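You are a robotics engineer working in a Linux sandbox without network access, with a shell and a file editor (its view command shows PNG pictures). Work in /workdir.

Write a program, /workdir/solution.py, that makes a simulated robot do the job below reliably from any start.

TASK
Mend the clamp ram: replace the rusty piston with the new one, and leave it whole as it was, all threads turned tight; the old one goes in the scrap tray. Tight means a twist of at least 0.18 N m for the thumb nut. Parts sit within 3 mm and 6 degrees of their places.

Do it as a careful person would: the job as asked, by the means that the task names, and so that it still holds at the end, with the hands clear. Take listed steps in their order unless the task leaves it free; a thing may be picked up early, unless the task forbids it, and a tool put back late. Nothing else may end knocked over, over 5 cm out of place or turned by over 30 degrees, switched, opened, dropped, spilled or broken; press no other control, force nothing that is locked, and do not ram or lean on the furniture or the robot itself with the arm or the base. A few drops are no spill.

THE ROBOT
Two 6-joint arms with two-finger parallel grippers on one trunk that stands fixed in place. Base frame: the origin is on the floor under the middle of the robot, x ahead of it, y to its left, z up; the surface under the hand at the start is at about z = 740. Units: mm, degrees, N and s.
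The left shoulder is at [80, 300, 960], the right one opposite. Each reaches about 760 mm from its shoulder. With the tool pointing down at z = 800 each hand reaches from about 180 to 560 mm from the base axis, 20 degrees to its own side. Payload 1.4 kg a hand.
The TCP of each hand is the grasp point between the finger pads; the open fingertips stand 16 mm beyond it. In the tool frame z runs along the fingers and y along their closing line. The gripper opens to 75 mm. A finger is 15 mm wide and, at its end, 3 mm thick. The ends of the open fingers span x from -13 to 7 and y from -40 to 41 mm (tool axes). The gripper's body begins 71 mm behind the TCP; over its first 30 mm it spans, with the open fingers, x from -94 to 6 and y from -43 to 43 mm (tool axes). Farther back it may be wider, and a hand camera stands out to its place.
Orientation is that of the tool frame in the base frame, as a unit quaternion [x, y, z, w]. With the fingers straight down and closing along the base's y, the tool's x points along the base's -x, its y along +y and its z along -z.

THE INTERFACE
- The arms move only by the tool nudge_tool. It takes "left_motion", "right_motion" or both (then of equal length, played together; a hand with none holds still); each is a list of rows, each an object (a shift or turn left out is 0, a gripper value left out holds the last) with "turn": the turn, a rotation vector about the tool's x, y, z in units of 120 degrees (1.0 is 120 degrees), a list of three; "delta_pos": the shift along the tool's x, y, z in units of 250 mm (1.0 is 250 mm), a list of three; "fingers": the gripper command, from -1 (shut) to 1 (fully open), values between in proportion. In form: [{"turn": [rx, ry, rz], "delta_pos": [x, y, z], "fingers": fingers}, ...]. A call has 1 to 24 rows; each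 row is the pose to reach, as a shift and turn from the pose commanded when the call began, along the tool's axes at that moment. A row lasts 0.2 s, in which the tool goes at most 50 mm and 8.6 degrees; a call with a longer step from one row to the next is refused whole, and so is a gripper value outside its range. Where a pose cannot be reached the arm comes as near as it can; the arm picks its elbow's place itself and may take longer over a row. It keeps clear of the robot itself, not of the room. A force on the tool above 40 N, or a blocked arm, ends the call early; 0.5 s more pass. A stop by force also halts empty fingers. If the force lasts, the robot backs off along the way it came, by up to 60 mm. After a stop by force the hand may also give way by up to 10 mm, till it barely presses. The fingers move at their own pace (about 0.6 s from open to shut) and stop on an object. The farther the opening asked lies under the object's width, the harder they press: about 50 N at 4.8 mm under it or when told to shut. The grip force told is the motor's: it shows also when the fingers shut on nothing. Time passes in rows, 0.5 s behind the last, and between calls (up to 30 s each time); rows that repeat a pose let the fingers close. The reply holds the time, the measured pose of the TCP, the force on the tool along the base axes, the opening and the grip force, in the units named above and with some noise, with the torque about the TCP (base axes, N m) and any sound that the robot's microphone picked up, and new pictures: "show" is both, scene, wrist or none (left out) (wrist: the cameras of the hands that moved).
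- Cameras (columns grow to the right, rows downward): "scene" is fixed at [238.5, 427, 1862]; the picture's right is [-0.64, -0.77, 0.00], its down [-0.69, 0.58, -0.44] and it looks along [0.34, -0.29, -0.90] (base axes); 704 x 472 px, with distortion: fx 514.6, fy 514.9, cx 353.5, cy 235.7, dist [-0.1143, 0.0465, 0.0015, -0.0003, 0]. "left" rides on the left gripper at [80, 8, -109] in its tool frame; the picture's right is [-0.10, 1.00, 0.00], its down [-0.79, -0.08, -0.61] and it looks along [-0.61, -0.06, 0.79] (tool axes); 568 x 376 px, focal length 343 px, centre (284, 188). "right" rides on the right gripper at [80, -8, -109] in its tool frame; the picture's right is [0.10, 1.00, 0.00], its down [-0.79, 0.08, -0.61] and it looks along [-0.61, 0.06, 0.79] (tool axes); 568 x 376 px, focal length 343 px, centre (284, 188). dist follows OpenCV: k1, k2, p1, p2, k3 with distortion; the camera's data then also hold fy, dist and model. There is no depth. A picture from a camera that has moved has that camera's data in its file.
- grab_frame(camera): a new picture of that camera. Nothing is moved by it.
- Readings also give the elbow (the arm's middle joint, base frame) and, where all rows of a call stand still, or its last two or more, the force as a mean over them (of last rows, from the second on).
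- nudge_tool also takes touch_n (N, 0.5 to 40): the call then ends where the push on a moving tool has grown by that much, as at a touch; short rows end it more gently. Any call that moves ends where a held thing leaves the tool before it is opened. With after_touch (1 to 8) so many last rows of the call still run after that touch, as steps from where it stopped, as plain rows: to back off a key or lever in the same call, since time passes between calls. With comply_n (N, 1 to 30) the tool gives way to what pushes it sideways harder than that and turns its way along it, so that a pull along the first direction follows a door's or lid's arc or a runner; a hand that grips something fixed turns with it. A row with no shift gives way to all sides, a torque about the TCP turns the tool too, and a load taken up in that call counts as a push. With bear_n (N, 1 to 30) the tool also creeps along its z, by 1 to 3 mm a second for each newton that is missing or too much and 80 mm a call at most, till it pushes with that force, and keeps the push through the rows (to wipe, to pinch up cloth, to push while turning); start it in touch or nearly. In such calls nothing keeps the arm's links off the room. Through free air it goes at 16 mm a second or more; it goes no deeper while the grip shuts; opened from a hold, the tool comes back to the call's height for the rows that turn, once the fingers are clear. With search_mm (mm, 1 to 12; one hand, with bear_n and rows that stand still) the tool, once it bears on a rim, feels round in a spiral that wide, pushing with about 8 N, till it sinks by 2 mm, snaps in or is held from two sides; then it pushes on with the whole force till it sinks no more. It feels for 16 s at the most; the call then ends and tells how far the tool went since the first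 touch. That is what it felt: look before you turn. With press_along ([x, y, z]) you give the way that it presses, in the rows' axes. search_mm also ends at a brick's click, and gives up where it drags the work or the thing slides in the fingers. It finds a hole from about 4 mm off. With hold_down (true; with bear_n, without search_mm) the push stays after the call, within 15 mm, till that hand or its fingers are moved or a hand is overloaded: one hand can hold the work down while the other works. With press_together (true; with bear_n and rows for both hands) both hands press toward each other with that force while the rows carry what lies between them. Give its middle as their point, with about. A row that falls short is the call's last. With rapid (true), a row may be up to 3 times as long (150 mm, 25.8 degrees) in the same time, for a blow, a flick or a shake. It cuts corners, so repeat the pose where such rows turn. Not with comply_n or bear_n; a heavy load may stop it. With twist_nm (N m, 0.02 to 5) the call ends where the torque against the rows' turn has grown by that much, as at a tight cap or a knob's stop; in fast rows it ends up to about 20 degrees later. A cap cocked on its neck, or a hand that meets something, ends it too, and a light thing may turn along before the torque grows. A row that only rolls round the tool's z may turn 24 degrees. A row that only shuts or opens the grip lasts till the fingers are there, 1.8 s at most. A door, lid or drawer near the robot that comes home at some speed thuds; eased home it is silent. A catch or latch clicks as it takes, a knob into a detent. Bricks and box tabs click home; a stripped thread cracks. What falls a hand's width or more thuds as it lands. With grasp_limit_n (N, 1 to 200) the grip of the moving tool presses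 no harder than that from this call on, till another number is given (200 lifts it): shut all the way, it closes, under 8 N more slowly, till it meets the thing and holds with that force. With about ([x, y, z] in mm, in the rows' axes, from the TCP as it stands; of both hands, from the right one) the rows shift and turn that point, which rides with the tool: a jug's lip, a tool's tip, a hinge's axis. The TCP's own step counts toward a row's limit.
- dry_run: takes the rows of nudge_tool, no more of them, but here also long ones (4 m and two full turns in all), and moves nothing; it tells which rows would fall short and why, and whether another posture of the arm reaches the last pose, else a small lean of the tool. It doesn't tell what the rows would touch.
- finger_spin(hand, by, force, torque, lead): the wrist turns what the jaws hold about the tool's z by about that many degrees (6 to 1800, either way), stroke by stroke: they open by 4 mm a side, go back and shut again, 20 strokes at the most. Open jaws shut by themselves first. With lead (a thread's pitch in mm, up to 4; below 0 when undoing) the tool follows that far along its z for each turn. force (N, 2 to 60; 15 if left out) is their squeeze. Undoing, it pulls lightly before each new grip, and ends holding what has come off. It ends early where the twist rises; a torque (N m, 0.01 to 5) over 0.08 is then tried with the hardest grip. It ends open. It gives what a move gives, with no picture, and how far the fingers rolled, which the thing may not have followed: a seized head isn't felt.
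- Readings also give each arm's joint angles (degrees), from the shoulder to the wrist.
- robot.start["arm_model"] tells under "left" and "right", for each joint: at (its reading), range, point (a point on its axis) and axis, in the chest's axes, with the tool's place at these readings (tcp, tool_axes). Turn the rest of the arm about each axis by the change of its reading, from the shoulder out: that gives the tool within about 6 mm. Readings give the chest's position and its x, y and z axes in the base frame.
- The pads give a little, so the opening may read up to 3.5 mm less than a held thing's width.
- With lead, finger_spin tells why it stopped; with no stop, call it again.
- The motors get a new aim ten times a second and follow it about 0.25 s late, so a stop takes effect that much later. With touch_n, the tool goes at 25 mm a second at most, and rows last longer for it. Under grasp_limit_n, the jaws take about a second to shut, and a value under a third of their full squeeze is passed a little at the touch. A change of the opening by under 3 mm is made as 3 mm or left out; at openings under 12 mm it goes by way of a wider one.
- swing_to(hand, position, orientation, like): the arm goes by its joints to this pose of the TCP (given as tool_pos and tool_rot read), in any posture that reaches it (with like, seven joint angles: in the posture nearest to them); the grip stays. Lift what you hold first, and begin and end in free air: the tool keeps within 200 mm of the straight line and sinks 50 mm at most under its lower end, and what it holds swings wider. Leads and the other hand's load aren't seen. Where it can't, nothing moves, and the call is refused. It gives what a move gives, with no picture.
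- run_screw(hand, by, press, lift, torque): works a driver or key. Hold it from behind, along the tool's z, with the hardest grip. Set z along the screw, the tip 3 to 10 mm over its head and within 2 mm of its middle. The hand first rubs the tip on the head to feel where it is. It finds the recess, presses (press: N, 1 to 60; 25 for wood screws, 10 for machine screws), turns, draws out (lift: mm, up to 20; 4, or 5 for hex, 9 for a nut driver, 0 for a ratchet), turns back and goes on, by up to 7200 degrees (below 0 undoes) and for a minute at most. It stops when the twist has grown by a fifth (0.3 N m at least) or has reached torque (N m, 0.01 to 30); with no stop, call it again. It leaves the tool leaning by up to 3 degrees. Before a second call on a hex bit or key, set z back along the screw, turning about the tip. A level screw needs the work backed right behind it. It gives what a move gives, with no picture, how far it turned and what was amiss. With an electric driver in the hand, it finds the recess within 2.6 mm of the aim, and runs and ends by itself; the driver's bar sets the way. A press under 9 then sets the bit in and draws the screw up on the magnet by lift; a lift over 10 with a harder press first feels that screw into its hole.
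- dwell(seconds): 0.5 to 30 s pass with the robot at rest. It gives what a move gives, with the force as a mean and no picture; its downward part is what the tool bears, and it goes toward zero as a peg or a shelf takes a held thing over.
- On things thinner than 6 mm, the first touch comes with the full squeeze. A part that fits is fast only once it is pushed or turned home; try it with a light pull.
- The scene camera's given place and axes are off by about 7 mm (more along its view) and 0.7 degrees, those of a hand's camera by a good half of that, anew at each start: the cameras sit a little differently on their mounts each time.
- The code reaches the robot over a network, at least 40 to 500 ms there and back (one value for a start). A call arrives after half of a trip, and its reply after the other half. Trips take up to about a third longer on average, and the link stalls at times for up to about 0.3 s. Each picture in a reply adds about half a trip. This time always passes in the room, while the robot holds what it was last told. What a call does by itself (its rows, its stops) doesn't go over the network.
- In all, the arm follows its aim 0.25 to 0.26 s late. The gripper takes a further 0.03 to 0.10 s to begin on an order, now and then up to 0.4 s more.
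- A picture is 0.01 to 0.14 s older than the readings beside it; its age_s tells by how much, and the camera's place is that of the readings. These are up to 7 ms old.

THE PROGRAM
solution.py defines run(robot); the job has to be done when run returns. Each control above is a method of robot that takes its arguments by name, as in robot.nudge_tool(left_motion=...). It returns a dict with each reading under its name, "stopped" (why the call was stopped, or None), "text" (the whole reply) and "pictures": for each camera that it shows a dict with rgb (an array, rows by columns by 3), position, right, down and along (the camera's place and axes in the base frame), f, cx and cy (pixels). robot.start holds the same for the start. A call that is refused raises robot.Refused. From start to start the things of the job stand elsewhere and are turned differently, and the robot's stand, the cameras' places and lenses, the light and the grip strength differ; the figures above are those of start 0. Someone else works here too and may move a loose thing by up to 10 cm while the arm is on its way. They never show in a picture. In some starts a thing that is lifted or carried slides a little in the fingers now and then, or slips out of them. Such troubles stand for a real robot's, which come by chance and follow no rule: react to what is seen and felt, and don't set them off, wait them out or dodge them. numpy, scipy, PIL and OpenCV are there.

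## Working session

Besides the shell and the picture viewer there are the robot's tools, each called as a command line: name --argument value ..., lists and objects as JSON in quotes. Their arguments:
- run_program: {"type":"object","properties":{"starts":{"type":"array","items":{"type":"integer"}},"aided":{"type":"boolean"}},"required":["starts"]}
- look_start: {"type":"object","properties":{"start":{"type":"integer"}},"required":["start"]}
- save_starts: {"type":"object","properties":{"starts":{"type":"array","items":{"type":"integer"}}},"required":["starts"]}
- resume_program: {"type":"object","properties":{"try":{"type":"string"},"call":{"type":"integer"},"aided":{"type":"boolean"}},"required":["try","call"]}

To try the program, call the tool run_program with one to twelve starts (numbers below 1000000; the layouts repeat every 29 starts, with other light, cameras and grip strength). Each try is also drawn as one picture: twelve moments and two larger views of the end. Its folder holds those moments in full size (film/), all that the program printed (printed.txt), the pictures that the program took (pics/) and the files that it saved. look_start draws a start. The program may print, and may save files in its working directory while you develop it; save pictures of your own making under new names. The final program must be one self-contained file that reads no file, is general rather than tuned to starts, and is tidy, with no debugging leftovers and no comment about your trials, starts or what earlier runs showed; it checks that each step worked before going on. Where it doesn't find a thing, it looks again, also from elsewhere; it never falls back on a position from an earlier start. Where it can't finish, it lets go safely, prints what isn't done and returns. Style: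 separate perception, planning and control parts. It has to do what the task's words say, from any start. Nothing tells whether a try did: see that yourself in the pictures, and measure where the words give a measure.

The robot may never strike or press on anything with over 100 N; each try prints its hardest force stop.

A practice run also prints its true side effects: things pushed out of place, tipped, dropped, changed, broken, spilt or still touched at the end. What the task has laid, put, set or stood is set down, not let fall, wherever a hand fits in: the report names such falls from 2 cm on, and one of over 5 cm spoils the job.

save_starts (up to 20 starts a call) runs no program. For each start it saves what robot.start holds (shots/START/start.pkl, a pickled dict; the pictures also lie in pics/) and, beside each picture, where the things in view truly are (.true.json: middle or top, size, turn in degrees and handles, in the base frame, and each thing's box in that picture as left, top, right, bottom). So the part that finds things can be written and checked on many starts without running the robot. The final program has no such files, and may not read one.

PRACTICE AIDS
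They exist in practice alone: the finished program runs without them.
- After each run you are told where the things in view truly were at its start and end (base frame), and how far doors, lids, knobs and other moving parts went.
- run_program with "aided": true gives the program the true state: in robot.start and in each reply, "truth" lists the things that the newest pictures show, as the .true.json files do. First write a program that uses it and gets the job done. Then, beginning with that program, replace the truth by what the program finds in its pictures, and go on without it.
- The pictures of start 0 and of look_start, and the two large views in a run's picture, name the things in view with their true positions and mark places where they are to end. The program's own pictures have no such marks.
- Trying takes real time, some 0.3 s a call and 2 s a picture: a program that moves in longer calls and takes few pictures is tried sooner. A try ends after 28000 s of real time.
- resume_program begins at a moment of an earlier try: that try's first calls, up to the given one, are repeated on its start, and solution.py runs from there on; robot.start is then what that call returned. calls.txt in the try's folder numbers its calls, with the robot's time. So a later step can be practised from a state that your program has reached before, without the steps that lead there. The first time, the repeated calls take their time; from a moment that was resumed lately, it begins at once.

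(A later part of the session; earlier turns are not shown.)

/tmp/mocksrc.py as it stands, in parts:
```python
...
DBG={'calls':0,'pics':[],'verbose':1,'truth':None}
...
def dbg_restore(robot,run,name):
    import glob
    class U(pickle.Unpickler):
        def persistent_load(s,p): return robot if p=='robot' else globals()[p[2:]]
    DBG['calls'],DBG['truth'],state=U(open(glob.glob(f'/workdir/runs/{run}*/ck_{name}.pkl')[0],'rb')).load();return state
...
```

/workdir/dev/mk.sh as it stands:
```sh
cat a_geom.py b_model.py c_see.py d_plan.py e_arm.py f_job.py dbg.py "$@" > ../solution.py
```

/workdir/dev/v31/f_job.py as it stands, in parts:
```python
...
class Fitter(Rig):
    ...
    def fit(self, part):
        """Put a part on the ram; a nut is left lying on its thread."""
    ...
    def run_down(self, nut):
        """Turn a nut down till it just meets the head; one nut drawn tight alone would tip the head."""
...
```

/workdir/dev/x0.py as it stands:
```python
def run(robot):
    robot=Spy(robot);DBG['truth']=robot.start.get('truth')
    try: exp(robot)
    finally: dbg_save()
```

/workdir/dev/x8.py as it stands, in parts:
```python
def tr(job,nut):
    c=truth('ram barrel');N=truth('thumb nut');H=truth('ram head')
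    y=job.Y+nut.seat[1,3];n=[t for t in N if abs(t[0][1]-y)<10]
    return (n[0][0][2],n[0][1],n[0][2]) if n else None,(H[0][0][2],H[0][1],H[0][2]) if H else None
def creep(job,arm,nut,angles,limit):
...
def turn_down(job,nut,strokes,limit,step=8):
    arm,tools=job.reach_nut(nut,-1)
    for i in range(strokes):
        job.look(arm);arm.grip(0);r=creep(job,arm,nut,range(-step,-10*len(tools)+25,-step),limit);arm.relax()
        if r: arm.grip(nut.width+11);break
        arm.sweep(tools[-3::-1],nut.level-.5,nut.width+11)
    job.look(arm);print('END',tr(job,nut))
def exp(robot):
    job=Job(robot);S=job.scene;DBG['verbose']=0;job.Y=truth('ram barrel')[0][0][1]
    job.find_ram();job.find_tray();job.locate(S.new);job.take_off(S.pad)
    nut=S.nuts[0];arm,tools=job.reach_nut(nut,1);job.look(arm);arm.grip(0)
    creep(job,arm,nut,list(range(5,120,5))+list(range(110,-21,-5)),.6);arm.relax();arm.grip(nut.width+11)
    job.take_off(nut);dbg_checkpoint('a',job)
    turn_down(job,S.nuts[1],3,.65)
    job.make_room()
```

run_program --starts '[113]' --aided true

```text
start 113: the program ran to its end; ended at 324 s after 211 calls; force stops 0; side effects: none; picture: runs/032_start113/film.png
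truly, at the start (base frame, mm): new piston middle [500.0, 293.0, 816.0], turned -50.0 degrees; ram head middle [335.0, 110.0, 852.0], turned -90.0 degrees; rubber pad middle [335.0, 110.0, 908.0], turned -90.0 degrees; thumb nut middle [335.0, 155.0, 871.0], turned -90.0 degrees; thumb nut middle [335.0, 65.0, 871.0], turned -90.0 degrees; rusty piston middle [335.0, 110.0, 846.0], turned -90.0 degrees; ram scrap top [385.0, -190.0, 756.0], turned -90.0 degrees; scrap tray middle [385.0, -190.0, 767.0], turned -90.0 degrees; ram barrel middle [335.0, 110.0, 815.0], turned -90.0 degrees; ram kit board middle [405.0, 110.0, 752.0], turned -90.0 degrees; ram leaflet middle [684.0, 449.0, 873.0], turned -91.0 degrees
truly, at the end (base frame, mm): new piston middle [500.0, 293.0, 816.0], turned -50.0 degrees; ram head middle [335.0, 110.0, 853.0], turned -90.0 degrees; rubber pad middle [346.0, 260.0, 764.0], turned -59.0 degrees; thumb nut middle [426.0, 221.0, 760.0], turned -26.0 degrees; thumb nut middle [335.0, 65.0, 871.0], turned 63.0 degrees; rusty piston middle [335.0, 110.0, 846.0], turned -91.0 degrees; ram scrap top [385.0, -190.0, 756.0], turned -90.0 degrees; scrap tray middle [385.0, -190.0, 767.0], turned -90.0 degrees; ram barrel middle [335.0, 110.0, 815.0], turned -90.0 degrees; ram kit board middle [405.0, 110.0, 752.0], turned -90.0 degrees; ram leaflet middle [684.0, 449.0, 873.0], turned -91.0 degrees
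0.09 [-2.7  1.7  0.3] ((np.float64(871.0), 85.0, 0), (np.float64(853.0), -90.0, 2)) {}
CREEP right thumb nut -192 168.5 0.11 [-3.5  1.5 -0.3] ((np.float64(871.0), 77.0, 0), (np.float64(853.0), -90.0, 2)) {}
CREEP right thumb nut -200 160.6 0.1 [-2.3  2.  -0. ] ((np.float64(871.0), 69.0, 0), (np.float64(853.0), -90.0, 2)) {}
         sag [-0.06  0.01 -0.29  0.07  0.03  0.09]
[191]   fit ram 0.69 341 [0.11 0.2  0.2  0.07 0.06 0.09]
   sight left [-0.16  0.08  0.27 -0.22  0.09  0.11]
CREEP right thumb nut -8 -6.4 0.33 [ 3.8 -4.1  0.8] ((np.float64(871.0), 64.0, 0), (np.float64(853.0), -89.0, 2)) {}
CREEP right thumb nut -16 -14.3 0.27 [ 2.7 -4.1  0.7] ((np.float64(871.0), 64.0, 0), (np.float64(853.0), -89.0, 2)) {}
CREEP right thumb nut -24 -21.8 0.41 [ 0.9 -3.2  0.7] ((np.float64(871.0), 63.0, 0), (np.float64(853.0), -89.0, 2)) {}
CREEP right thumb nut -32 -27.8 0.62 [ 1.6 -3.3  0.1] ((np.float64(871.0), 63.0, 0), (np.float64(853.0), -89.0, 2)) {}
CREEP right thumb nut -40 -37.1 0.43 [ 1.7 -2.   0.3] ((np.float64(871.0), 63.0, 0), (np.float64(853.0), -89.0, 2)) {}
CREEP right thumb nut -48 -46.4 0.22 [ 2.7 -3.2  1.6] ((np.float64(871.0), 64.0, 0), (np.float64(853.0), -89.0, 2)) {}
CREEP right thumb nut -56 -53.0 0.54 [-0.1 -1.9  0.1] ((np.float64(871.0), 63.0, 0), (np.float64(853.0), -89.0, 2)) {}
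CREEP right thumb nut -64 -60.3 0.59 [ 1.9 -4.   0.2] ((np.float64(871.0), 63.0, 0), (np.float64(853.0), -89.0, 2)) {}
CREEP right thumb nut -72 -69.4 0.37 [-2.7  1.5 -1.7] ((np.float64(871.0), 63.0, 0), (np.float64(853.0), -89.0, 2)) {}
CREEP right thumb nut -80 -78.4 0.24 [-2.1 -0.2 -0.5] ((np.float64(871.0), 63.0, 0), (np.float64(853.0), -89.0, 2)) {}
CREEP right thumb nut -88 -84.5 0.62 [ 1.9 -3.3  0.1] ((np.float64(871.0), 63.0, 0), (np.float64(853.0), -89.0, 2)) {}
CREEP right thumb nut -96 -92.5 0.57 [ 2.1 -3.9  0.1] ((np.float64(871.0), 63.0, 0), (np.float64(853.0), -89.0, 2)) {}
CREEP right thumb nut -104 -102.0 0.35 [ 4.1 -5.2  1.1] ((np.float64(871.0), 63.0, 0), (np.float64(853.0), -89.0, 2)) {}
CREEP right thumb nut -112 -110.3 0.33 [-1.1 -0.8 -2.6] ((np.float64(871.0), 63.0, 0), (np.float64(853.0), -89.0, 2)) {}
CREEP right thumb nut -120 -116.1 0.7 [-2.5  0.  -1.3] ((np.float64(871.0), 63.0, 0), (np.float64(853.0), -90.0, 2)) {}
[210]   fit ram 0.72 202 [0.13 0.12 0.19 0.07 0.11 0.14]
   sight left [-0.61  1.15  1.4   0.26  0.04  0.09]
END ((np.float64(871.0), 63.0, 0), (np.float64(853.0), -90.0, 2))
         sag [ 0.13  0.04 -0.28  0.14 -0.04  0.11]
```

```bash
cd /workdir; grep -a "CREEP\|END\|Setback\|Error\|CHECK" runs/032_start113/printed.txt | cut -c1-170 | sed 's/np.float64//g'
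```

```text
CREEP left thumb nut 5 3.9 -0.07 [ 1.9 -0.3 -0.4] (((871.0), -86.0, 0), ((852.0), -90.0, 0)) {}
CREEP left thumb nut 10 9.1 -0.03 [ 2.3 -0.9 -0.2] (((871.0), -81.0, 0), ((852.0), -90.0, 0)) {}
CREEP left thumb nut 15 14.4 -0.08 [ 4.6 -1.2 -0. ] (((871.0), -75.0, 0), ((852.0), -90.0, 0)) {}
CREEP left thumb nut 20 19.6 -0.1 [ 4.  -0.8 -0.7] (((872.0), -70.0, 0), ((852.0), -90.0, 0)) {}
CREEP left thumb nut 25 24.1 -0.09 [ 3.9 -0.7 -0.7] (((872.0), -65.0, 0), ((852.0), -90.0, 0)) {}
CREEP left thumb nut 30 29.4 -0.1 [-0.4  1.2 -0.1] (((872.0), -60.0, 0), ((852.0), -90.0, 0)) {}
CREEP left thumb nut 35 34.4 -0.06 [ 1.9 -2.8 -2.3] (((872.0), -54.0, 0), ((852.0), -90.0, 0)) {}
CREEP left thumb nut 40 39.6 -0.12 [ 4.4 -1.9  0.2] (((872.0), -49.0, 0), ((853.0), -90.0, 0)) {}
CREEP left thumb nut 45 44.4 -0.1 [ 7.  -2.6  0.8] (((872.0), -44.0, 0), ((853.0), -90.0, 0)) {}
CREEP left thumb nut 50 49.7 -0.1 [ 4.9 -1.1  1.3] (((872.0), -39.0, 0), ((853.0), -90.0, 0)) {}
CREEP left thumb nut 55 54.5 -0.11 [3.9 0.6 0.6] (((872.0), -34.0, 0), ((853.0), -90.0, 0)) {}
CREEP left thumb nut 60 59.6 -0.12 [ 4.5 -1.3  0.6] (((872.0), -29.0, 0), ((853.0), -90.0, 0)) {}
CREEP left thumb nut 65 64.5 -0.09 [ 4.9 -0.6  1. ] (((872.0), -24.0, 0), ((853.0), -90.0, 0)) {}
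CREEP left thumb nut 70 69.6 -0.07 [ 3.9 -0.4 -0.2] (((872.0), -19.0, 0), ((853.0), -90.0, 0)) {}
CREEP left thumb nut 75 74.5 -0.04 [0.4 0.6 0.1] (((872.0), -14.0, 0), ((853.0), -90.0, 0)) {}
CREEP left thumb nut 80 79.5 -0.1 [ 2.7 -0.1 -0.5] (((872.0), -9.0, 0), ((853.0), -90.0, 0)) {}
CREEP left thumb nut 85 84.5 -0.09 [ 4.9  0.8 -0.1] (((872.0), -4.0, 0), ((853.0), -90.0, 0)) {}
CREEP left thumb nut 90 89.4 -0.04 [ 3.9 -0.   0.9] (((872.0), 1.0, 0), ((853.0), -90.0, 0)) {}
CREEP left thumb nut 95 94.5 -0.07 [ 4.2 -0.8  0.2] (((872.0), 6.0, 0), ((853.0), -90.0, 0)) {}
CREEP left thumb nut 100 99.4 -0.08 [ 2.1 -0.9 -0.4] (((872.0), 11.0, 0), ((853.0), -90.0, 0)) {}
CREEP left thumb nut 105 104.3 -0.1 [ 1.7 -0.5  0.4] (((872.0), 16.0, 0), ((853.0), -90.0, 0)) {}
CREEP left thumb nut 110 109.7 -0.1 [-0.2  2.3  0.2] (((872.0), 22.0, 0), ((853.0), -90.0, 0)) {}
CREEP left thumb nut 115 114.3 -0.09 [-0.9  1.4  0.8] (((872.0), 26.0, 0), ((853.0), -90.0, 0)) {}
CREEP left thumb nut 110 110.3 0.02 [ 2.1 -0.7  2.2] (((872.0), 22.0, 0), ((853.0), -90.0, 0)) {}
CREEP left thumb nut 105 105.3 0.04 [ 4.2 -2.4  1.5] (((872.0), 18.0, 0), ((853.0), -90.0, 0)) {}
CREEP left thumb nut 100 100.5 0.1 [ 2.8 -1.1  1.1] (((872.0), 13.0, 0), ((853.0), -90.0, 0)) {}
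CREEP left thumb nut 95 95.5 0.09 [-1.  -0.1 -0.7] (((872.0), 8.0, 0), ((853.0), -90.0, 0)) {}
CREEP left thumb nut 90 90.3 0.13 [-2.3  0.3  0.7] (((872.0), 3.0, 0), ((853.0), -90.0, 0)) {}
CREEP left thumb nut 85 85.4 0.07 [-2.4  0.3  0.3] (((872.0), -2.0, 0), ((853.0), -90.0, 0)) {}
CREEP left thumb nut 80 80.1 0.04 [-4.2  1.6 -0.2] (((872.0), -7.0, 0), ((853.0), -90.0, 0)) {}
CREEP left thumb nut 75 75.5 0.07 [-1.8 -0.1  0.1] (((872.0), -12.0, 0), ((853.0), -90.0, 0)) {}
CREEP left thumb nut 70 70.4 0.05 [-2.4 -0.2  1.5] (((872.0), -17.0, 0), ((853.0), -90.0, 0)) {}
CREEP left thumb nut 65 65.2 0.14 [-4.3  0.8 -0.8] (((872.0), -22.0, 0), ((853.0), -90.0, 0)) {}
CREEP left thumb nut 60 60.1 0.09 [-5.   1.4 -0.1] (((872.0), -27.0, 0), ((853.0), -90.0, 0)) {}
CREEP left thumb nut 55 55.5 0.12 [-1.5 -0.6 -0.1] (((872.0), -32.0, 0), ((853.0), -90.0, 0)) {}
CREEP left thumb nut 50 50.3 0.1 [-5.9  2.2 -0.6] (((872.0), -37.0, 0), ((853.0), -90.0, 0)) {}
CREEP left thumb nut 45 45.4 0.07 [-2.5  0.5 -0.5] (((872.0), -42.0, 0), ((853.0), -90.0, 0)) {}
CREEP left thumb nut 40 40.2 0.09 [-3.7  0.4  1.2] (((872.0), -47.0, 0), ((853.0), -90.0, 0)) {}
CREEP left thumb nut 35 35.4 0.04 [-2.7  0.6 -0.6] (((872.0), -51.0, 0), ((852.0), -90.0, 0)) {}
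CREEP left thumb nut 30 30.2 0.13 [-7.5  2.2  0.2] (((872.0), -57.0, 0), ((852.0), -90.0, 0)) {}
CREEP left thumb nut 25 25.1 0.12 [-0.6 -1.   0.3] (((872.0), -62.0, 0), ((852.0), -90.0, 0)) {}
CREEP left thumb nut 20 20.2 0.09 [-0.9 -1.5 -0.4] (((872.0), -67.0, 0), ((852.0), -90.0, 0)) {}
CREEP left thumb nut 15 15.3 0.11 [-4.8  1.4  0. ] (((871.0), -71.0, 0), ((852.0), -90.0, 0)) {}
CREEP left thumb nut 10 10.2 0.11 [-3.5  1.   0.4] (((871.0), -76.0, 0), ((852.0), -90.0, 0)) {}
CREEP left thumb nut 5 5.3 0.11 [-3.   1.7 -0.2] (((871.0), -81.0, 0), ((852.0), -90.0, 0)) {}
CREEP left thumb nut 0 0.4 0.11 [-1.4  0.4 -0.1] (((871.0), -86.0, 0), ((852.0), -90.0, 0)) {}
CREEP left thumb nut -5 -4.6 0.14 [-4.3  0.9  0.4] (((871.0), -91.0, 0), ((852.0), -90.0, 0)) {}
CREEP left thumb nut -10 -9.2 0.12 [-3.9  2.8 -0.1] (((871.0), -96.0, 0), ((852.0), -90.0, 0)) {}
CREEP left thumb nut -15 -11.4 0.16 [-4.   3.2 -1.3] (((871.0), -97.0, 0), ((852.0), -90.0, 0)) {}
CREEP left thumb nut -20 -13.0 0.07 [1.3 2.1 0.2] (((871.0), -98.0, 0), ((852.0), -90.0, 0)) {}
CHECKPOINT a call 155
CREEP right thumb nut -8 -7.5 0.07 [ 2.6 -3.4 -0.9] (((871.0), -98.0, 0), ((853.0), -90.0, 0)) {}
CREEP right thumb nut -16 -15.7 0.06 [ 6.5 -5.5  1.1] (((871.0), -106.0, 0), ((853.0), -90.0, 0)) {}
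CREEP right thumb nut -24 -23.6 0.12 [-3.1  3.4 -1.3] (((871.0), -114.0, 0), ((853.0), -90.0, 0)) {}
CREEP right thumb nut -32 -31.6 0.1 [ 2.6 -3.4  0.3] (((871.0), -123.0, 0), ((853.0), -90.0, 0)) {}
CREEP right thumb nut -40 -39.2 0.09 [ 4.2 -7.   1.6] (((871.0), -130.0, 0), ((853.0), -90.0, 0)) {}
CREEP right thumb nut -48 -47.5 0.06 [ 1.8 -2.8 -0.8] (((871.0), -139.0, 0), ((853.0), -90.0, 1)) {}
CREEP right thumb nut -56 -55.7 0.08 [ 2.4 -3.1  0.3] (((871.0), -147.0, 0), ((853.0), -90.0, 1)) {}
CREEP right thumb nut -64 -63.4 0.11 [ 2.8 -4.6  0.9] (((871.0), -155.0, 0), ((853.0), -90.0, 1)) {}
CREEP right thumb nut -72 -71.6 0.12 [ 0.5 -0.9 -0.3] (((871.0), -163.0, 0), ((853.0), -90.0, 1)) {}
CREEP right thumb nut -80 -79.3 0.12 [ 2.5 -2.7  0. ] (((871.0), -171.0, 0), ((853.0), -90.0, 1)) {}
CREEP right thumb nut -88 -87.4 0.06 [ 2.9 -2.8  1.1] (((871.0), -179.0, 0), ((853.0), -90.0, 1)) {}
CREEP right thumb nut -96 -95.8 0.16 [ 0.9 -2.4 -0.7] (((871.0), 173.0, 0), ((853.0), -90.0, 1)) {}
CREEP right thumb nut -104 -103.2 0.09 [ 2.4 -3.1  0.3] (((871.0), 165.0, 0), ((853.0), -90.0, 1)) {}
CREEP right thumb nut -112 -111.1 0.09 [ 3.1 -2.5 -0.1] (((871.0), 157.0, 0), ((853.0), -90.0, 1)) {}
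CREEP right thumb nut -120 -119.4 0.1 [ 0.5 -2.   0.9] (((871.0), 149.0, 0), ((853.0), -90.0, 1)) {}
CREEP right thumb nut -128 -127.4 0.11 [-2.6  1.5 -0. ] (((871.0), 141.0, 0), ((853.0), -90.0, 2)) {}
CREEP right thumb nut -136 -135.4 0.12 [-2.6  1.4  0.4] (((871.0), 133.0, 0), ((853.0), -90.0, 2)) {}
CREEP right thumb nut -144 -143.5 0.1 [-2.9  0.6  0.4] (((871.0), 125.0, 0), ((853.0), -90.0, 2)) {}
CREEP right thumb nut -152 -151.4 0.09 [-3.1  2.3  1.1] (((871.0), 117.0, 0), ((853.0), -90.0, 2)) {}
CREEP right thumb nut -160 -159.4 0.08 [-3.3  1.2  0.6] (((871.0), 109.0, 0), ((853.0), -90.0, 2)) {}
CREEP right thumb nut -168 -167.3 0.08 [-2.   1.   0.4] (((871.0), 101.0, 0), ((853.0), -90.0, 2)) {}
CREEP right thumb nut -176 -175.5 0.09 [-1.9  0.8  0.2] (((871.0), 93.0, 0), ((853.0), -90.0, 2)) {}
CREEP right thumb nut -184 176.7 0.09 [-2.7  1.7  0.3] (((871.0), 85.0, 0), ((853.0), -90.0, 2)) {}
CREEP right thumb nut -192 168.5 0.11 [-3.5  1.5 -0.3] (((871.0), 77.0, 0), ((853.0), -90.0, 2)) {}
CREEP right thumb nut -200 160.6 0.1 [-2.3  2.  -0. ] (((871.0), 69.0, 0), ((853.0), -90.0, 2)) {}
CREEP right thumb nut -8 -6.4 0.33 [ 3.8 -4.1  0.8] (((871.0), 64.0, 0), ((853.0), -89.0, 2)) {}
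CREEP right thumb nut -16 -14.3 0.27 [ 2.7 -4.1  0.7] (((871.0), 64.0, 0), ((853.0), -89.0, 2)) {}
CREEP right thumb nut -24 -21.8 0.41 [ 0.9 -3.2  0.7] (((871.0), 63.0, 0), ((853.0), -89.0, 2)) {}
CREEP right thumb nut -32 -27.8 0.62 [ 1.6 -3.3  0.1] (((871.0), 63.0, 0), ((853.0), -89.0, 2)) {}
CREEP right thumb nut -40 -37.1 0.43 [ 1.7 -2.   0.3] (((871.0), 63.0, 0), ((853.0), -89.0, 2)) {}
CREEP right thumb nut -48 -46.4 0.22 [ 2.7 -3.2  1.6] (((871.0), 64.0, 0), ((853.0), -89.0, 2)) {}
CREEP right thumb nut -56 -53.0 0.54 [-0.1 -1.9  0.1] (((871.0), 63.0, 0), ((853.0), -89.0, 2)) {}
CREEP right thumb nut -64 -60.3 0.59 [ 1.9 -4.   0.2] (((871.0), 63.0, 0), ((853.0), -89.0, 2)) {}
CREEP right thumb nut -72 -69.4 0.37 [-2.7  1.5 -1.7] (((871.0), 63.0, 0), ((853.0), -89.0, 2)) {}
CREEP right thumb nut -80 -78.4 0.24 [-2.1 -0.2 -0.5] (((871.0), 63.0, 0), ((853.0), -89.0, 2)) {}
CREEP right thumb nut -88 -84.5 0.62 [ 1.9 -3.3  0.1] (((871.0), 63.0, 0), ((853.0), -89.0, 2)) {}
CREEP right thumb nut -96 -92.5 0.57 [ 2.1 -3.9  0.1] (((871.0), 63.0, 0), ((853.0), -89.0, 2)) {}
CREEP right thumb nut -104 -102.0 0.35 [ 4.1 -5.2  1.1] (((871.0), 63.0, 0), ((853.0), -89.0, 2)) {}
CREEP right thumb nut -112 -110.3 0.33 [-1.1 -0.8 -2.6] (((871.0), 63.0, 0), ((853.0), -89.0, 2)) {}
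CREEP right thumb nut -120 -116.1 0.7 [-2.5  0.  -1.3] (((871.0), 63.0, 0), ((853.0), -90.0, 2)) {}
END (((871.0), 63.0, 0), ((853.0), -90.0, 2))
```

```bash
cd /workdir/dev; python3 - <<'EOF'
s=open('x8.py').read();s=s[:s.index('def exp')]
s=s.replace("return (n[0][0][2],n[0][1],n[0][2]) if n else None,(H[0][0][2],H[0][1],H[0][2]) if H else None","return (int(n[0][0][2]),n[0][1],n[0][2]) if n else None,(int(H[0][0][2]),H[0][1],H[0][2]) if H else None")
open('x8.py','w').write(s)
open('x8d.py','w').write('''def exp(robot):
    job=dbg_restore(robot,'031_start113','11');S=job.scene;DBG['verbose']=0;job.Y=110
    for i in (0,1,0): turn_down(job,S.nuts[i],2,.6,6)
''')
open('x8e.py','w').write('''def exp(robot):
    job=dbg_restore(robot,'031_start113','2');S=job.scene;DBG['verbose']=0;job.Y=110
    for i in (0,1): turn_down(job,S.nuts[i],3-2*i,.68,6)
''')
open('x8a.py','w').write('''def exp(robot):
    job=dbg_restore(robot,'031_start113','6');S=job.scene;DBG['verbose']=0;job.Y=110
    job.fit(S.nuts[0]);job.run_down(S.nuts[0]);turn_down(job,S.nuts[0],7,.5,12)
''')
EOF
sh mk.sh x0.py x8.py x8d.py
```

```text
(no output)
```

resume_program --try "031_start113" --call 49 --aided true

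```text
start 113: the program ran to its end; ended at 159 s after 61 calls; force stops 0; side effects: none; picture: runs/033_start113/film.png
truly, at the start (base frame, mm): new piston middle [500.0, 293.0, 816.0], turned -50.0 degrees; ram head middle [335.0, 110.0, 852.0], turned -90.0 degrees; rubber pad middle [335.0, 110.0, 908.0], turned -90.0 degrees; thumb nut middle [335.0, 155.0, 871.0], turned -90.0 degrees; thumb nut middle [335.0, 65.0, 871.0], turned -90.0 degrees; rusty piston middle [335.0, 110.0, 846.0], turned -90.0 degrees; ram scrap top [385.0, -190.0, 756.0], turned -90.0 degrees; scrap tray middle [385.0, -190.0, 767.0], turned -90.0 degrees; ram barrel middle [335.0, 110.0, 815.0], turned -90.0 degrees; ram kit board middle [405.0, 110.0, 752.0], turned -90.0 degrees; ram leaflet middle [684.0, 449.0, 873.0], turned -91.0 degrees
truly, at the end (base frame, mm): new piston middle [500.0, 293.0, 816.0], turned -50.0 degrees; ram head middle [335.0, 110.0, 852.0], turned -90.0 degrees; rubber pad middle [345.0, 260.0, 764.0], turned -60.0 degrees; thumb nut middle [335.0, 155.0, 871.0], turned -134.0 degrees; thumb nut middle [335.0, 65.0, 871.0], turned -120.0 degrees; rusty piston middle [335.0, 110.0, 846.0], turned -90.0 degrees; ram scrap top [385.0, -190.0, 756.0], turned -90.0 degrees; ram barrel middle [335.0, 110.0, 815.0], turned -90.0 degrees; ram kit board middle [405.0, 110.0, 752.0], turned -90.0 degrees; scrap tray middle [385.0, -190.0, 767.0], turned -90.0 degrees
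0.7 0.47 [ 1.  -4.  -0.4] ((871, -111.0, 0), (852, -90.0, 0)) {}
CREEP right thumb nut -30 -26.7 0.55 [ 2.9 -3.9  2. ] ((871, -116.0, 0), (852, -90.0, 0)) {}
CREEP right thumb nut -36 -32.7 0.6 [-0.5 -0.6  0.7] ((871, -120.0, 0), (852, -90.0, 0)) {}
[85]   fit ram 0.8 500 [0.12 0.1  0.12 0.05 0.05 0.06]
   sight left [-0.52  0.44  0.1  -0.03  0.13  0.13]
END ((871, -120.0, 0), (852, -90.0, 0))
         sag [ 0.04  0.22 -0.1   0.08 -0.01  0.04]
[87]   fit ram 0.76 451 [0.14 0.12 0.17 0.05 0.05 0.07]
   sight left [-0.19 -0.34  0.4   0.13 -0.04 -0.02]
      settle [-1.41  0.62 -0.03  0.21  0.33 -0.  ]
         sag [ 0.02  0.11 -0.04  0.06 -0.03  0.05]
[89]   fit ram 0.77 486 [0.13 0.11 0.14 0.05 0.05 0.06]
   sight left [-0.32 -0.51 -0.19  0.01  0.01 -0.12]
      settle [-0.08 -0.29  0.68 -0.04 -0.16 -0.01]
         sag [-0.15 -0.09 -0.04 -0.15 -0.12  0.1 ]
[91]   fit ram 0.8 154 [0.14 0.32 0.25 0.12 0.13 0.15]
   sight left [-0.64 -0.59  0.53  0.02 -0.22  0.06]
CREEP left thumb nut -6 -3.7 0.34 [ 3.4 -2.5 -0.4] ((871, -132.0, 0), (852, -90.0, 0)) {}
CREEP left thumb nut -12 -10.2 0.26 [ 3.9 -4.9 -0. ] ((871, -132.0, 0), (852, -90.0, 0)) {}
CREEP left thumb nut -18 -15.4 0.46 [ 2.6 -3.5  1.2] ((871, -132.0, 0), (852, -90.0, 0)) {}
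CREEP left thumb nut -24 -20.7 0.52 [ 3.  -3.1  0.2] ((871, -132.0, 0), (852, -90.0, 0)) {}
CREEP left thumb nut -30 -25.7 0.55 [ 3.1 -1.9  0.8] ((871, -132.0, 0), (852, -90.0, 0)) {}
CREEP left thumb nut -36 -32.9 0.48 [ 3.9 -2.7 -0.1] ((871, -133.0, 0), (852, -90.0, 0)) {}
CREEP left thumb nut -42 -39.9 0.31 [ 2.8 -1.1  0.4] ((871, -133.0, 0), (852, -90.0, 0)) {}
CREEP left thumb nut -48 -45.5 0.33 [ 3.1 -0.5  0.3] ((871, -133.0, 0), (852, -90.0, 0)) {}
CREEP left thumb nut -54 -50.8 0.53 [ 2.8 -3.6 -0.5] ((871, -133.0, 0), (852, -90.0, 0)) {}
CREEP left thumb nut -60 -56.2 0.59 [ 4.  -3.6  0.3] ((871, -133.0, 0), (852, -90.0, 0)) {}
CREEP left thumb nut -66 -62.8 0.46 [ 4.9 -5.3 -0.2] ((871, -133.0, 0), (852, -90.0, 0)) {}
CREEP left thumb nut -72 -69.5 0.3 [ 3.1 -2.7  0.5] ((871, -133.0, 0), (852, -90.0, 0)) {}
CREEP left thumb nut -78 -75.9 0.3 [ 3.2 -3.5  1.2] ((871, -133.0, 0), (852, -90.0, 0)) {}
CREEP left thumb nut -84 -80.7 0.58 [ 3.1 -3.8  0.8] ((871, -134.0, 0), (852, -90.0, 0)) {}
CREEP left thumb nut -90 -86.2 0.66 [-0.5 -2.7 -0.3] ((871, -134.0, 0), (852, -90.0, 0)) {}
[110]   fit ram 0.67 362 [0.15 0.09 0.13 0.05 0.06 0.08]
   sight left [-0.46 -0.33  0.16  0.15  0.08 -0.01]
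END ((871, -134.0, 0), (852, -90.0, 0))
```

```bash
cd /workdir; grep -a "CREEP\|END\|Setback\|Error\|CHECK" runs/033_start113/printed.txt | cut -c1-170 | sed 's/CREEP//;s/thumb nut//'; cd dev; sh mk.sh x0.py x8.py x8e.py
```

```text
 left  -6 -5.0 0.14 [ 2.  -1.6  0.3] ((871, -94.0, 0), (852, -90.0, 0)) {}
 left  -12 -11.2 0.14 [ 5.4 -3.  -0.1] ((871, -99.0, 0), (852, -90.0, 0)) {}
 left  -18 -16.5 0.22 [ 3.4 -2.7  1. ] ((871, -104.0, 0), (852, -90.0, 0)) {}
 left  -24 -22.6 0.28 [ 1.9 -2.2 -0.2] ((871, -109.0, 0), (852, -90.0, 0)) {}
 left  -30 -28.1 0.28 [ 2.4 -0.8  0.5] ((871, -114.0, 0), (852, -90.0, 0)) {}
 left  -36 -34.0 0.42 [-0.7 -0.6 -0.6] ((871, -118.0, 0), (852, -90.0, 0)) {}
 left  -42 -39.6 0.45 [ 3.3 -3.6  0.5] ((871, -123.0, 0), (852, -90.0, 0)) {}
 left  -48 -45.0 0.5 [ 2.1 -4.4 -0.1] ((871, -127.0, 0), (852, -90.0, 0)) {}
 left  -54 -50.6 0.62 [ 2.1 -2.7  1.2] ((871, -131.0, 0), (852, -90.0, 0)) {}
END ((871, -132.0, 0), (852, -90.0, 0))
 right  -6 -4.1 0.16 [ 0.   0.1 -0.3] ((871, -94.0, 0), (852, -90.0, 0)) {}
 right  -12 -9.4 0.45 [ 4.6 -7.6  0.6] ((871, -99.0, 0), (852, -90.0, 0)) {}
 right  -18 -15.3 0.5 [-1.9 -0.5  0.1] ((871, -105.0, 0), (852, -90.0, 0)) {}
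 right  -24 -20.7 0.47 [ 1.  -4.  -0.4] ((871, -111.0, 0), (852, -90.0, 0)) {}
 right  -30 -26.7 0.55 [ 2.9 -3.9  2. ] ((871, -116.0, 0), (852, -90.0, 0)) {}
 right  -36 -32.7 0.6 [-0.5 -0.6  0.7] ((871, -120.0, 0), (852, -90.0, 0)) {}
END ((871, -120.0, 0), (852, -90.0, 0))
 left  -6 -3.7 0.34 [ 3.4 -2.5 -0.4] ((871, -132.0, 0), (852, -90.0, 0)) {}
 left  -12 -10.2 0.26 [ 3.9 -4.9 -0. ] ((871, -132.0, 0), (852, -90.0, 0)) {}
 left  -18 -15.4 0.46 [ 2.6 -3.5  1.2] ((871, -132.0, 0), (852, -90.0, 0)) {}
 left  -24 -20.7 0.52 [ 3.  -3.1  0.2] ((871, -132.0, 0), (852, -90.0, 0)) {}
 left  -30 -25.7 0.55 [ 3.1 -1.9  0.8] ((871, -132.0, 0), (852, -90.0, 0)) {}
 left  -36 -32.9 0.48 [ 3.9 -2.7 -0.1] ((871, -133.0, 0), (852, -90.0, 0)) {}
 left  -42 -39.9 0.31 [ 2.8 -1.1  0.4] ((871, -133.0, 0), (852, -90.0, 0)) {}
 left  -48 -45.5 0.33 [ 3.1 -0.5  0.3] ((871, -133.0, 0), (852, -90.0, 0)) {}
 left  -54 -50.8 0.53 [ 2.8 -3.6 -0.5] ((871, -133.0, 0), (852, -90.0, 0)) {}
 left  -60 -56.2 0.59 [ 4.  -3.6  0.3] ((871, -133.0, 0), (852, -90.0, 0)) {}
 left  -66 -62.8 0.46 [ 4.9 -5.3 -0.2] ((871, -133.0, 0), (852, -90.0, 0)) {}
 left  -72 -69.5 0.3 [ 3.1 -2.7  0.5] ((871, -133.0, 0), (852, -90.0, 0)) {}
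 left  -78 -75.9 0.3 [ 3.2 -3.5  1.2] ((871, -133.0, 0), (852, -90.0, 0)) {}
 left  -84 -80.7 0.58 [ 3.1 -3.8  0.8] ((871, -134.0, 0), (852, -90.0, 0)) {}
 left  -90 -86.2 0.66 [-0.5 -2.7 -0.3] ((871, -134.0, 0), (852, -90.0, 0)) {}
END ((871, -134.0, 0), (852, -90.0, 0))
```

resume_program --try "031_start113" --call 509 --aided true

```text
start 113: the program ran to its end; ended at 998 s after 75 calls; force stops 0; side effects: none; picture: runs/034_start113/film.png
truly, at the start (base frame, mm): new piston middle [500.0, 293.0, 816.0], turned -50.0 degrees; ram head middle [335.0, 110.0, 852.0], turned -90.0 degrees; rubber pad middle [335.0, 110.0, 908.0], turned -90.0 degrees; thumb nut middle [335.0, 155.0, 871.0], turned -90.0 degrees; thumb nut middle [335.0, 65.0, 871.0], turned -90.0 degrees; rusty piston middle [335.0, 110.0, 846.0], turned -90.0 degrees; ram scrap top [385.0, -190.0, 756.0], turned -90.0 degrees; scrap tray middle [385.0, -190.0, 767.0], turned -90.0 degrees; ram barrel middle [335.0, 110.0, 815.0], turned -90.0 degrees; ram kit board middle [405.0, 110.0, 752.0], turned -90.0 degrees; ram leaflet middle [684.0, 449.0, 873.0], turned -91.0 degrees
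truly, at the end (base frame, mm): new piston middle [336.0, 110.0, 846.0], turned -123.0 degrees; ram head middle [336.0, 110.0, 852.0], turned -91.0 degrees; rubber pad middle [345.0, 260.0, 764.0], turned -60.0 degrees; thumb nut middle [336.0, 155.0, 872.0], turned -164.0 degrees; thumb nut middle [335.0, 65.0, 871.0], turned 76.0 degrees; rusty piston middle [385.0, -190.0, 820.0], turned -135.0 degrees; ram scrap top [385.0, -190.0, 756.0], turned -90.0 degrees; ram barrel middle [335.0, 110.0, 815.0], turned -91.0 degrees; ram kit board middle [405.0, 110.0, 752.0], turned -90.0 degrees; scrap tray middle [385.0, -190.0, 767.0], turned -90.0 degrees
 [ 3.5 -3.  -0.8] ((872, -154.0, 0), (852, -91.0, 0)) {}
CREEP left thumb nut -12 -9.7 0.34 [ 1.8 -2.6 -0.5] ((872, -154.0, 0), (852, -91.0, 0)) {}
CREEP left thumb nut -18 -14.6 0.55 [-3.1 -0.1 -0.4] ((872, -155.0, 0), (852, -91.0, 0)) {}
CREEP left thumb nut -24 -20.3 0.47 [-0.1 -1.7 -0.8] ((872, -157.0, 0), (852, -91.0, 0)) {}
CREEP left thumb nut -30 -27.2 0.48 [-0.1  0.6 -1. ] ((872, -159.0, 0), (852, -91.0, 0)) {}
CREEP left thumb nut -36 -33.9 0.28 [ 2.4 -3.3 -0.5] ((872, -160.0, 0), (852, -91.0, 0)) {}
CREEP left thumb nut -42 -40.6 0.16 [ 2.5 -2.5 -0.3] ((872, -160.0, 0), (852, -91.0, 0)) {}
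CREEP left thumb nut -48 -45.7 0.29 [ 2.8 -2.5 -1.1] ((872, -161.0, 0), (852, -91.0, 0)) {}
CREEP left thumb nut -54 -50.3 0.52 [ 0.5 -0.  -2.2] ((872, -161.0, 0), (852, -91.0, 0)) {}
CREEP left thumb nut -60 -56.1 0.6 [ 5.5 -5.9  0.1] ((872, -164.0, 0), (852, -91.0, 0)) {}
CREEP left thumb nut -66 -62.9 0.45 [ 3.3 -2.9 -0.4] ((872, -164.0, 0), (852, -91.0, 0)) {}
CREEP left thumb nut -72 -70.0 0.28 [ 2.7 -3.  -0.3] ((872, -164.0, 0), (852, -91.0, 0)) {}
CREEP left thumb nut -78 -76.4 0.23 [ 0.9 -1.6  0.5] ((872, -164.0, 0), (852, -91.0, 0)) {}
CREEP left thumb nut -84 -80.4 0.68 [-0.7 -1.5  0.1] ((872, -164.0, 0), (852, -91.0, 0)) {}
[570]   fit ram 0.59 300 [0.17 0.09 0.15 0.06 0.09 0.1 ]
   sight left [-1.34 -0.37  0.63  0.2  -0.02  0.74]
END ((872, -164.0, 0), (852, -91.0, 0))
         sag [-0.12 -0.04  0.31 -0.14 -0.18 -0.11]
[572]   fit ram 0.7 151 [0.23 0.16 0.28 0.13 0.19 0.18]
   sight left [ 0.64  1.05 -0.12 -0.19  0.35  0.41]
      settle [-3.22 -0.05 -0.03  0.45  0.25 -0.56]
         sag [-0.08 -0.14  0.2  -0.14  0.04 -0.16]
      settle [ 1.07  0.22  2.55  0.06 -0.55 -0.06]
         sag [-0.14 -0.21  0.4  -0.22  0.04 -0.08]
[575]   fit ram 0.65 219 [0.12 0.1  0.15 0.07 0.14 0.12]
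   sight left [-0.24 -0.39  0.75  0.38  0.26  0.27]
      settle [ 0.56  0.34 -0.74 -0.31 -0.25  0.14]
         sag [ 0.   -0.19  0.2  -0.25  0.01  0.06]
[577]   fit ram 0.67 331 [0.11 0.19 0.17 0.08 0.06 0.09]
   sight left [ 0.5   0.18 -0.29 -0.15  0.12  0.36]
CREEP right thumb nut -6 -4.4 0.16 [ 2.6 -3.4  0.5] ((871, 76.0, 0), (852, -91.0, 0)) {}
CREEP right thumb nut -12 -9.4 0.53 [ 6.1 -5.8  1.1] ((871, 76.0, 0), (852, -91.0, 0)) {}
CREEP right thumb nut -18 -14.2 0.74 [ 5.6 -5.6  1.6] ((871, 76.0, 0), (852, -91.0, 0)) {}
[584]   fit ram 0.71 388 [0.13 0.15 0.18 0.06 0.06 0.08]
   sight left [-0.25  0.32  0.07  0.26 -0.01 -0.04]
END ((871, 76.0, 0), (852, -91.0, 0))
```

```bash
cd /workdir; grep -a "CREEP\|END\|Setback\|Error\|CHECK" runs/034_start113/printed.txt | cut -c1-170 | sed 's/CREEP//;s/thumb nut//'
```

```text
 left  -6 -3.7 0.32 [ 1.7 -1.7  0.7] ((872, -56.0, 0), (853, -90.0, 0)) {}
 left  -12 -10.1 0.42 [-1.7 -0.1 -0.2] ((872, -62.0, 0), (853, -90.0, 0)) {}
 left  -18 -15.8 0.46 [ 3.1 -3.3 -0.8] ((872, -67.0, 0), (853, -90.0, 0)) {}
 left  -24 -21.5 0.49 [ 0.1 -2.2 -0.3] ((872, -73.0, 0), (853, -91.0, 0)) {}
 left  -30 -27.5 0.51 [-3.1 -0.6 -0.6] ((872, -79.0, 0), (853, -91.0, 0)) {}
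 left  -36 -33.2 0.41 [ 0.8 -2.4  0.3] ((872, -84.0, 0), (853, -91.0, 0)) {}
 left  -42 -39.4 0.44 [ 2.  -2.   0.1] ((872, -90.0, 0), (853, -91.0, 0)) {}
 left  -48 -45.1 0.47 [ 0.8 -0.7  0.2] ((872, -96.0, 0), (853, -91.0, 0)) {}
 left  -54 -51.0 0.5 [-0.8 -2.6  0.6] ((872, -102.0, 0), (853, -91.0, 0)) {}
 left  -60 -57.2 0.48 [-3.  -0.6 -1.9] ((872, -107.0, 0), (853, -91.0, 0)) {}
 left  -66 -63.0 0.46 [ 1.7 -2.1 -0.1] ((872, -113.0, 0), (853, -91.0, 0)) {}
 left  -72 -68.8 0.43 [ 0.1 -1.9 -0.3] ((872, -119.0, 0), (853, -91.0, 0)) {}
 left  -78 -74.9 0.43 [ 1.5 -1.6  0.6] ((872, -124.0, 0), (853, -91.0, 0)) {}
 left  -84 -81.1 0.44 [ 0.9 -1.4  0.6] ((872, -130.0, 0), (853, -91.0, 0)) {}
 left  -90 -86.7 0.51 [ 1.6 -2.8  0.2] ((872, -135.0, 0), (853, -91.0, 0)) {}
 left  -96 -92.8 0.48 [ 3.2 -3.3  0.9] ((872, -139.0, 0), (853, -91.0, 0)) {}
 left  -102 -99.3 0.5 [-1.7 -1.5 -3.3] ((872, -140.0, 0), (853, -91.0, 0)) {}
 left  -108 -106.1 0.3 [ 3.9 -4.2  0.1] ((872, -140.0, 0), (853, -91.0, 0)) {}
 left  -114 -112.4 0.31 [ 0.  -2.5 -1.4] ((872, -141.0, 0), (852, -91.0, 0)) {}
 left  -120 -117.2 0.45 [-2.5 -0.7 -0. ] ((872, -142.0, 0), (852, -91.0, 0)) {}
 left  -126 -122.5 0.52 [-5.9  0.1  0. ] ((872, -143.0, 0), (852, -91.0, 0)) {}
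 left  -132 -128.2 0.57 [-3.8  0.2  0.1] ((872, -148.0, 0), (852, -91.0, 0)) {}
 left  -138 -134.6 0.53 [-2.1 -1.5  2.7] ((872, -151.0, 0), (852, -91.0, 0)) {}
 left  -144 -141.1 0.48 [-3.2 -0.9  2.1] ((872, -152.0, 0), (852, -91.0, 0)) {}
 left  -150 -148.1 0.32 [-4.2 -0.2 -0.1] ((872, -153.0, 0), (852, -91.0, 0)) {}
 left  -156 -154.5 0.32 [-2.8 -0.1 -0.1] ((872, -153.0, 0), (852, -91.0, 0)) {}
 left  -162 -159.1 0.56 [-3.4 -0.8  0.2] ((872, -153.0, 0), (852, -91.0, 0)) {}
 left  -168 -164.5 0.6 [-4.6  0.1 -0.2] ((872, -153.0, 0), (852, -91.0, 0)) {}
 left  -174 -170.7 0.51 [-3.9 -0.6  0.2] ((872, -154.0, 0), (852, -91.0, 0)) {}
 left  -180 -178.3 0.36 [-6.7  0.9  0. ] ((872, -154.0, 0), (852, -91.0, 0)) {}
 left  -186 175.7 0.19 [-6.7  2.1 -0.9] ((872, -154.0, 0), (852, -91.0, 0)) {}
 left  -192 170.5 0.44 [-3.1  0.4  0.2] ((872, -154.0, 0), (852, -91.0, 0)) {}
 left  -6 -4.9 0.14 [ 3.5 -3.  -0.8] ((872, -154.0, 0), (852, -91.0, 0)) {}
 left  -12 -9.7 0.34 [ 1.8 -2.6 -0.5] ((872, -154.0, 0), (852, -91.0, 0)) {}
 left  -18 -14.6 0.55 [-3.1 -0.1 -0.4] ((872, -155.0, 0), (852, -91.0, 0)) {}
 left  -24 -20.3 0.47 [-0.1 -1.7 -0.8] ((872, -157.0, 0), (852, -91.0, 0)) {}
 left  -30 -27.2 0.48 [-0.1  0.6 -1. ] ((872, -159.0, 0), (852, -91.0, 0)) {}
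 left  -36 -33.9 0.28 [ 2.4 -3.3 -0.5] ((872, -160.0, 0), (852, -91.0, 0)) {}
 left  -42 -40.6 0.16 [ 2.5 -2.5 -0.3] ((872, -160.0, 0), (852, -91.0, 0)) {}
 left  -48 -45.7 0.29 [ 2.8 -2.5 -1.1] ((872, -161.0, 0), (852, -91.0, 0)) {}
 left  -54 -50.3 0.52 [ 0.5 -0.  -2.2] ((872, -161.0, 0), (852, -91.0, 0)) {}
 left  -60 -56.1 0.6 [ 5.5 -5.9  0.1] ((872, -164.0, 0), (852, -91.0, 0)) {}
 left  -66 -62.9 0.45 [ 3.3 -2.9 -0.4] ((872, -164.0, 0), (852, -91.0, 0)) {}
 left  -72 -70.0 0.28 [ 2.7 -3.  -0.3] ((872, -164.0, 0), (852, -91.0, 0)) {}
 left  -78 -76.4 0.23 [ 0.9 -1.6  0.5] ((872, -164.0, 0), (852, -91.0, 0)) {}
 left  -84 -80.4 0.68 [-0.7 -1.5  0.1] ((872, -164.0, 0), (852, -91.0, 0)) {}
END ((872, -164.0, 0), (852, -91.0, 0))
 right  -6 -4.4 0.16 [ 2.6 -3.4  0.5] ((871, 76.0, 0), (852, -91.0, 0)) {}
 right  -12 -9.4 0.53 [ 6.1 -5.8  1.1] ((871, 76.0, 0), (852, -91.0, 0)) {}
 right  -18 -14.2 0.74 [ 5.6 -5.6  1.6] ((871, 76.0, 0), (852, -91.0, 0)) {}
END ((871, 76.0, 0), (852, -91.0, 0))
```

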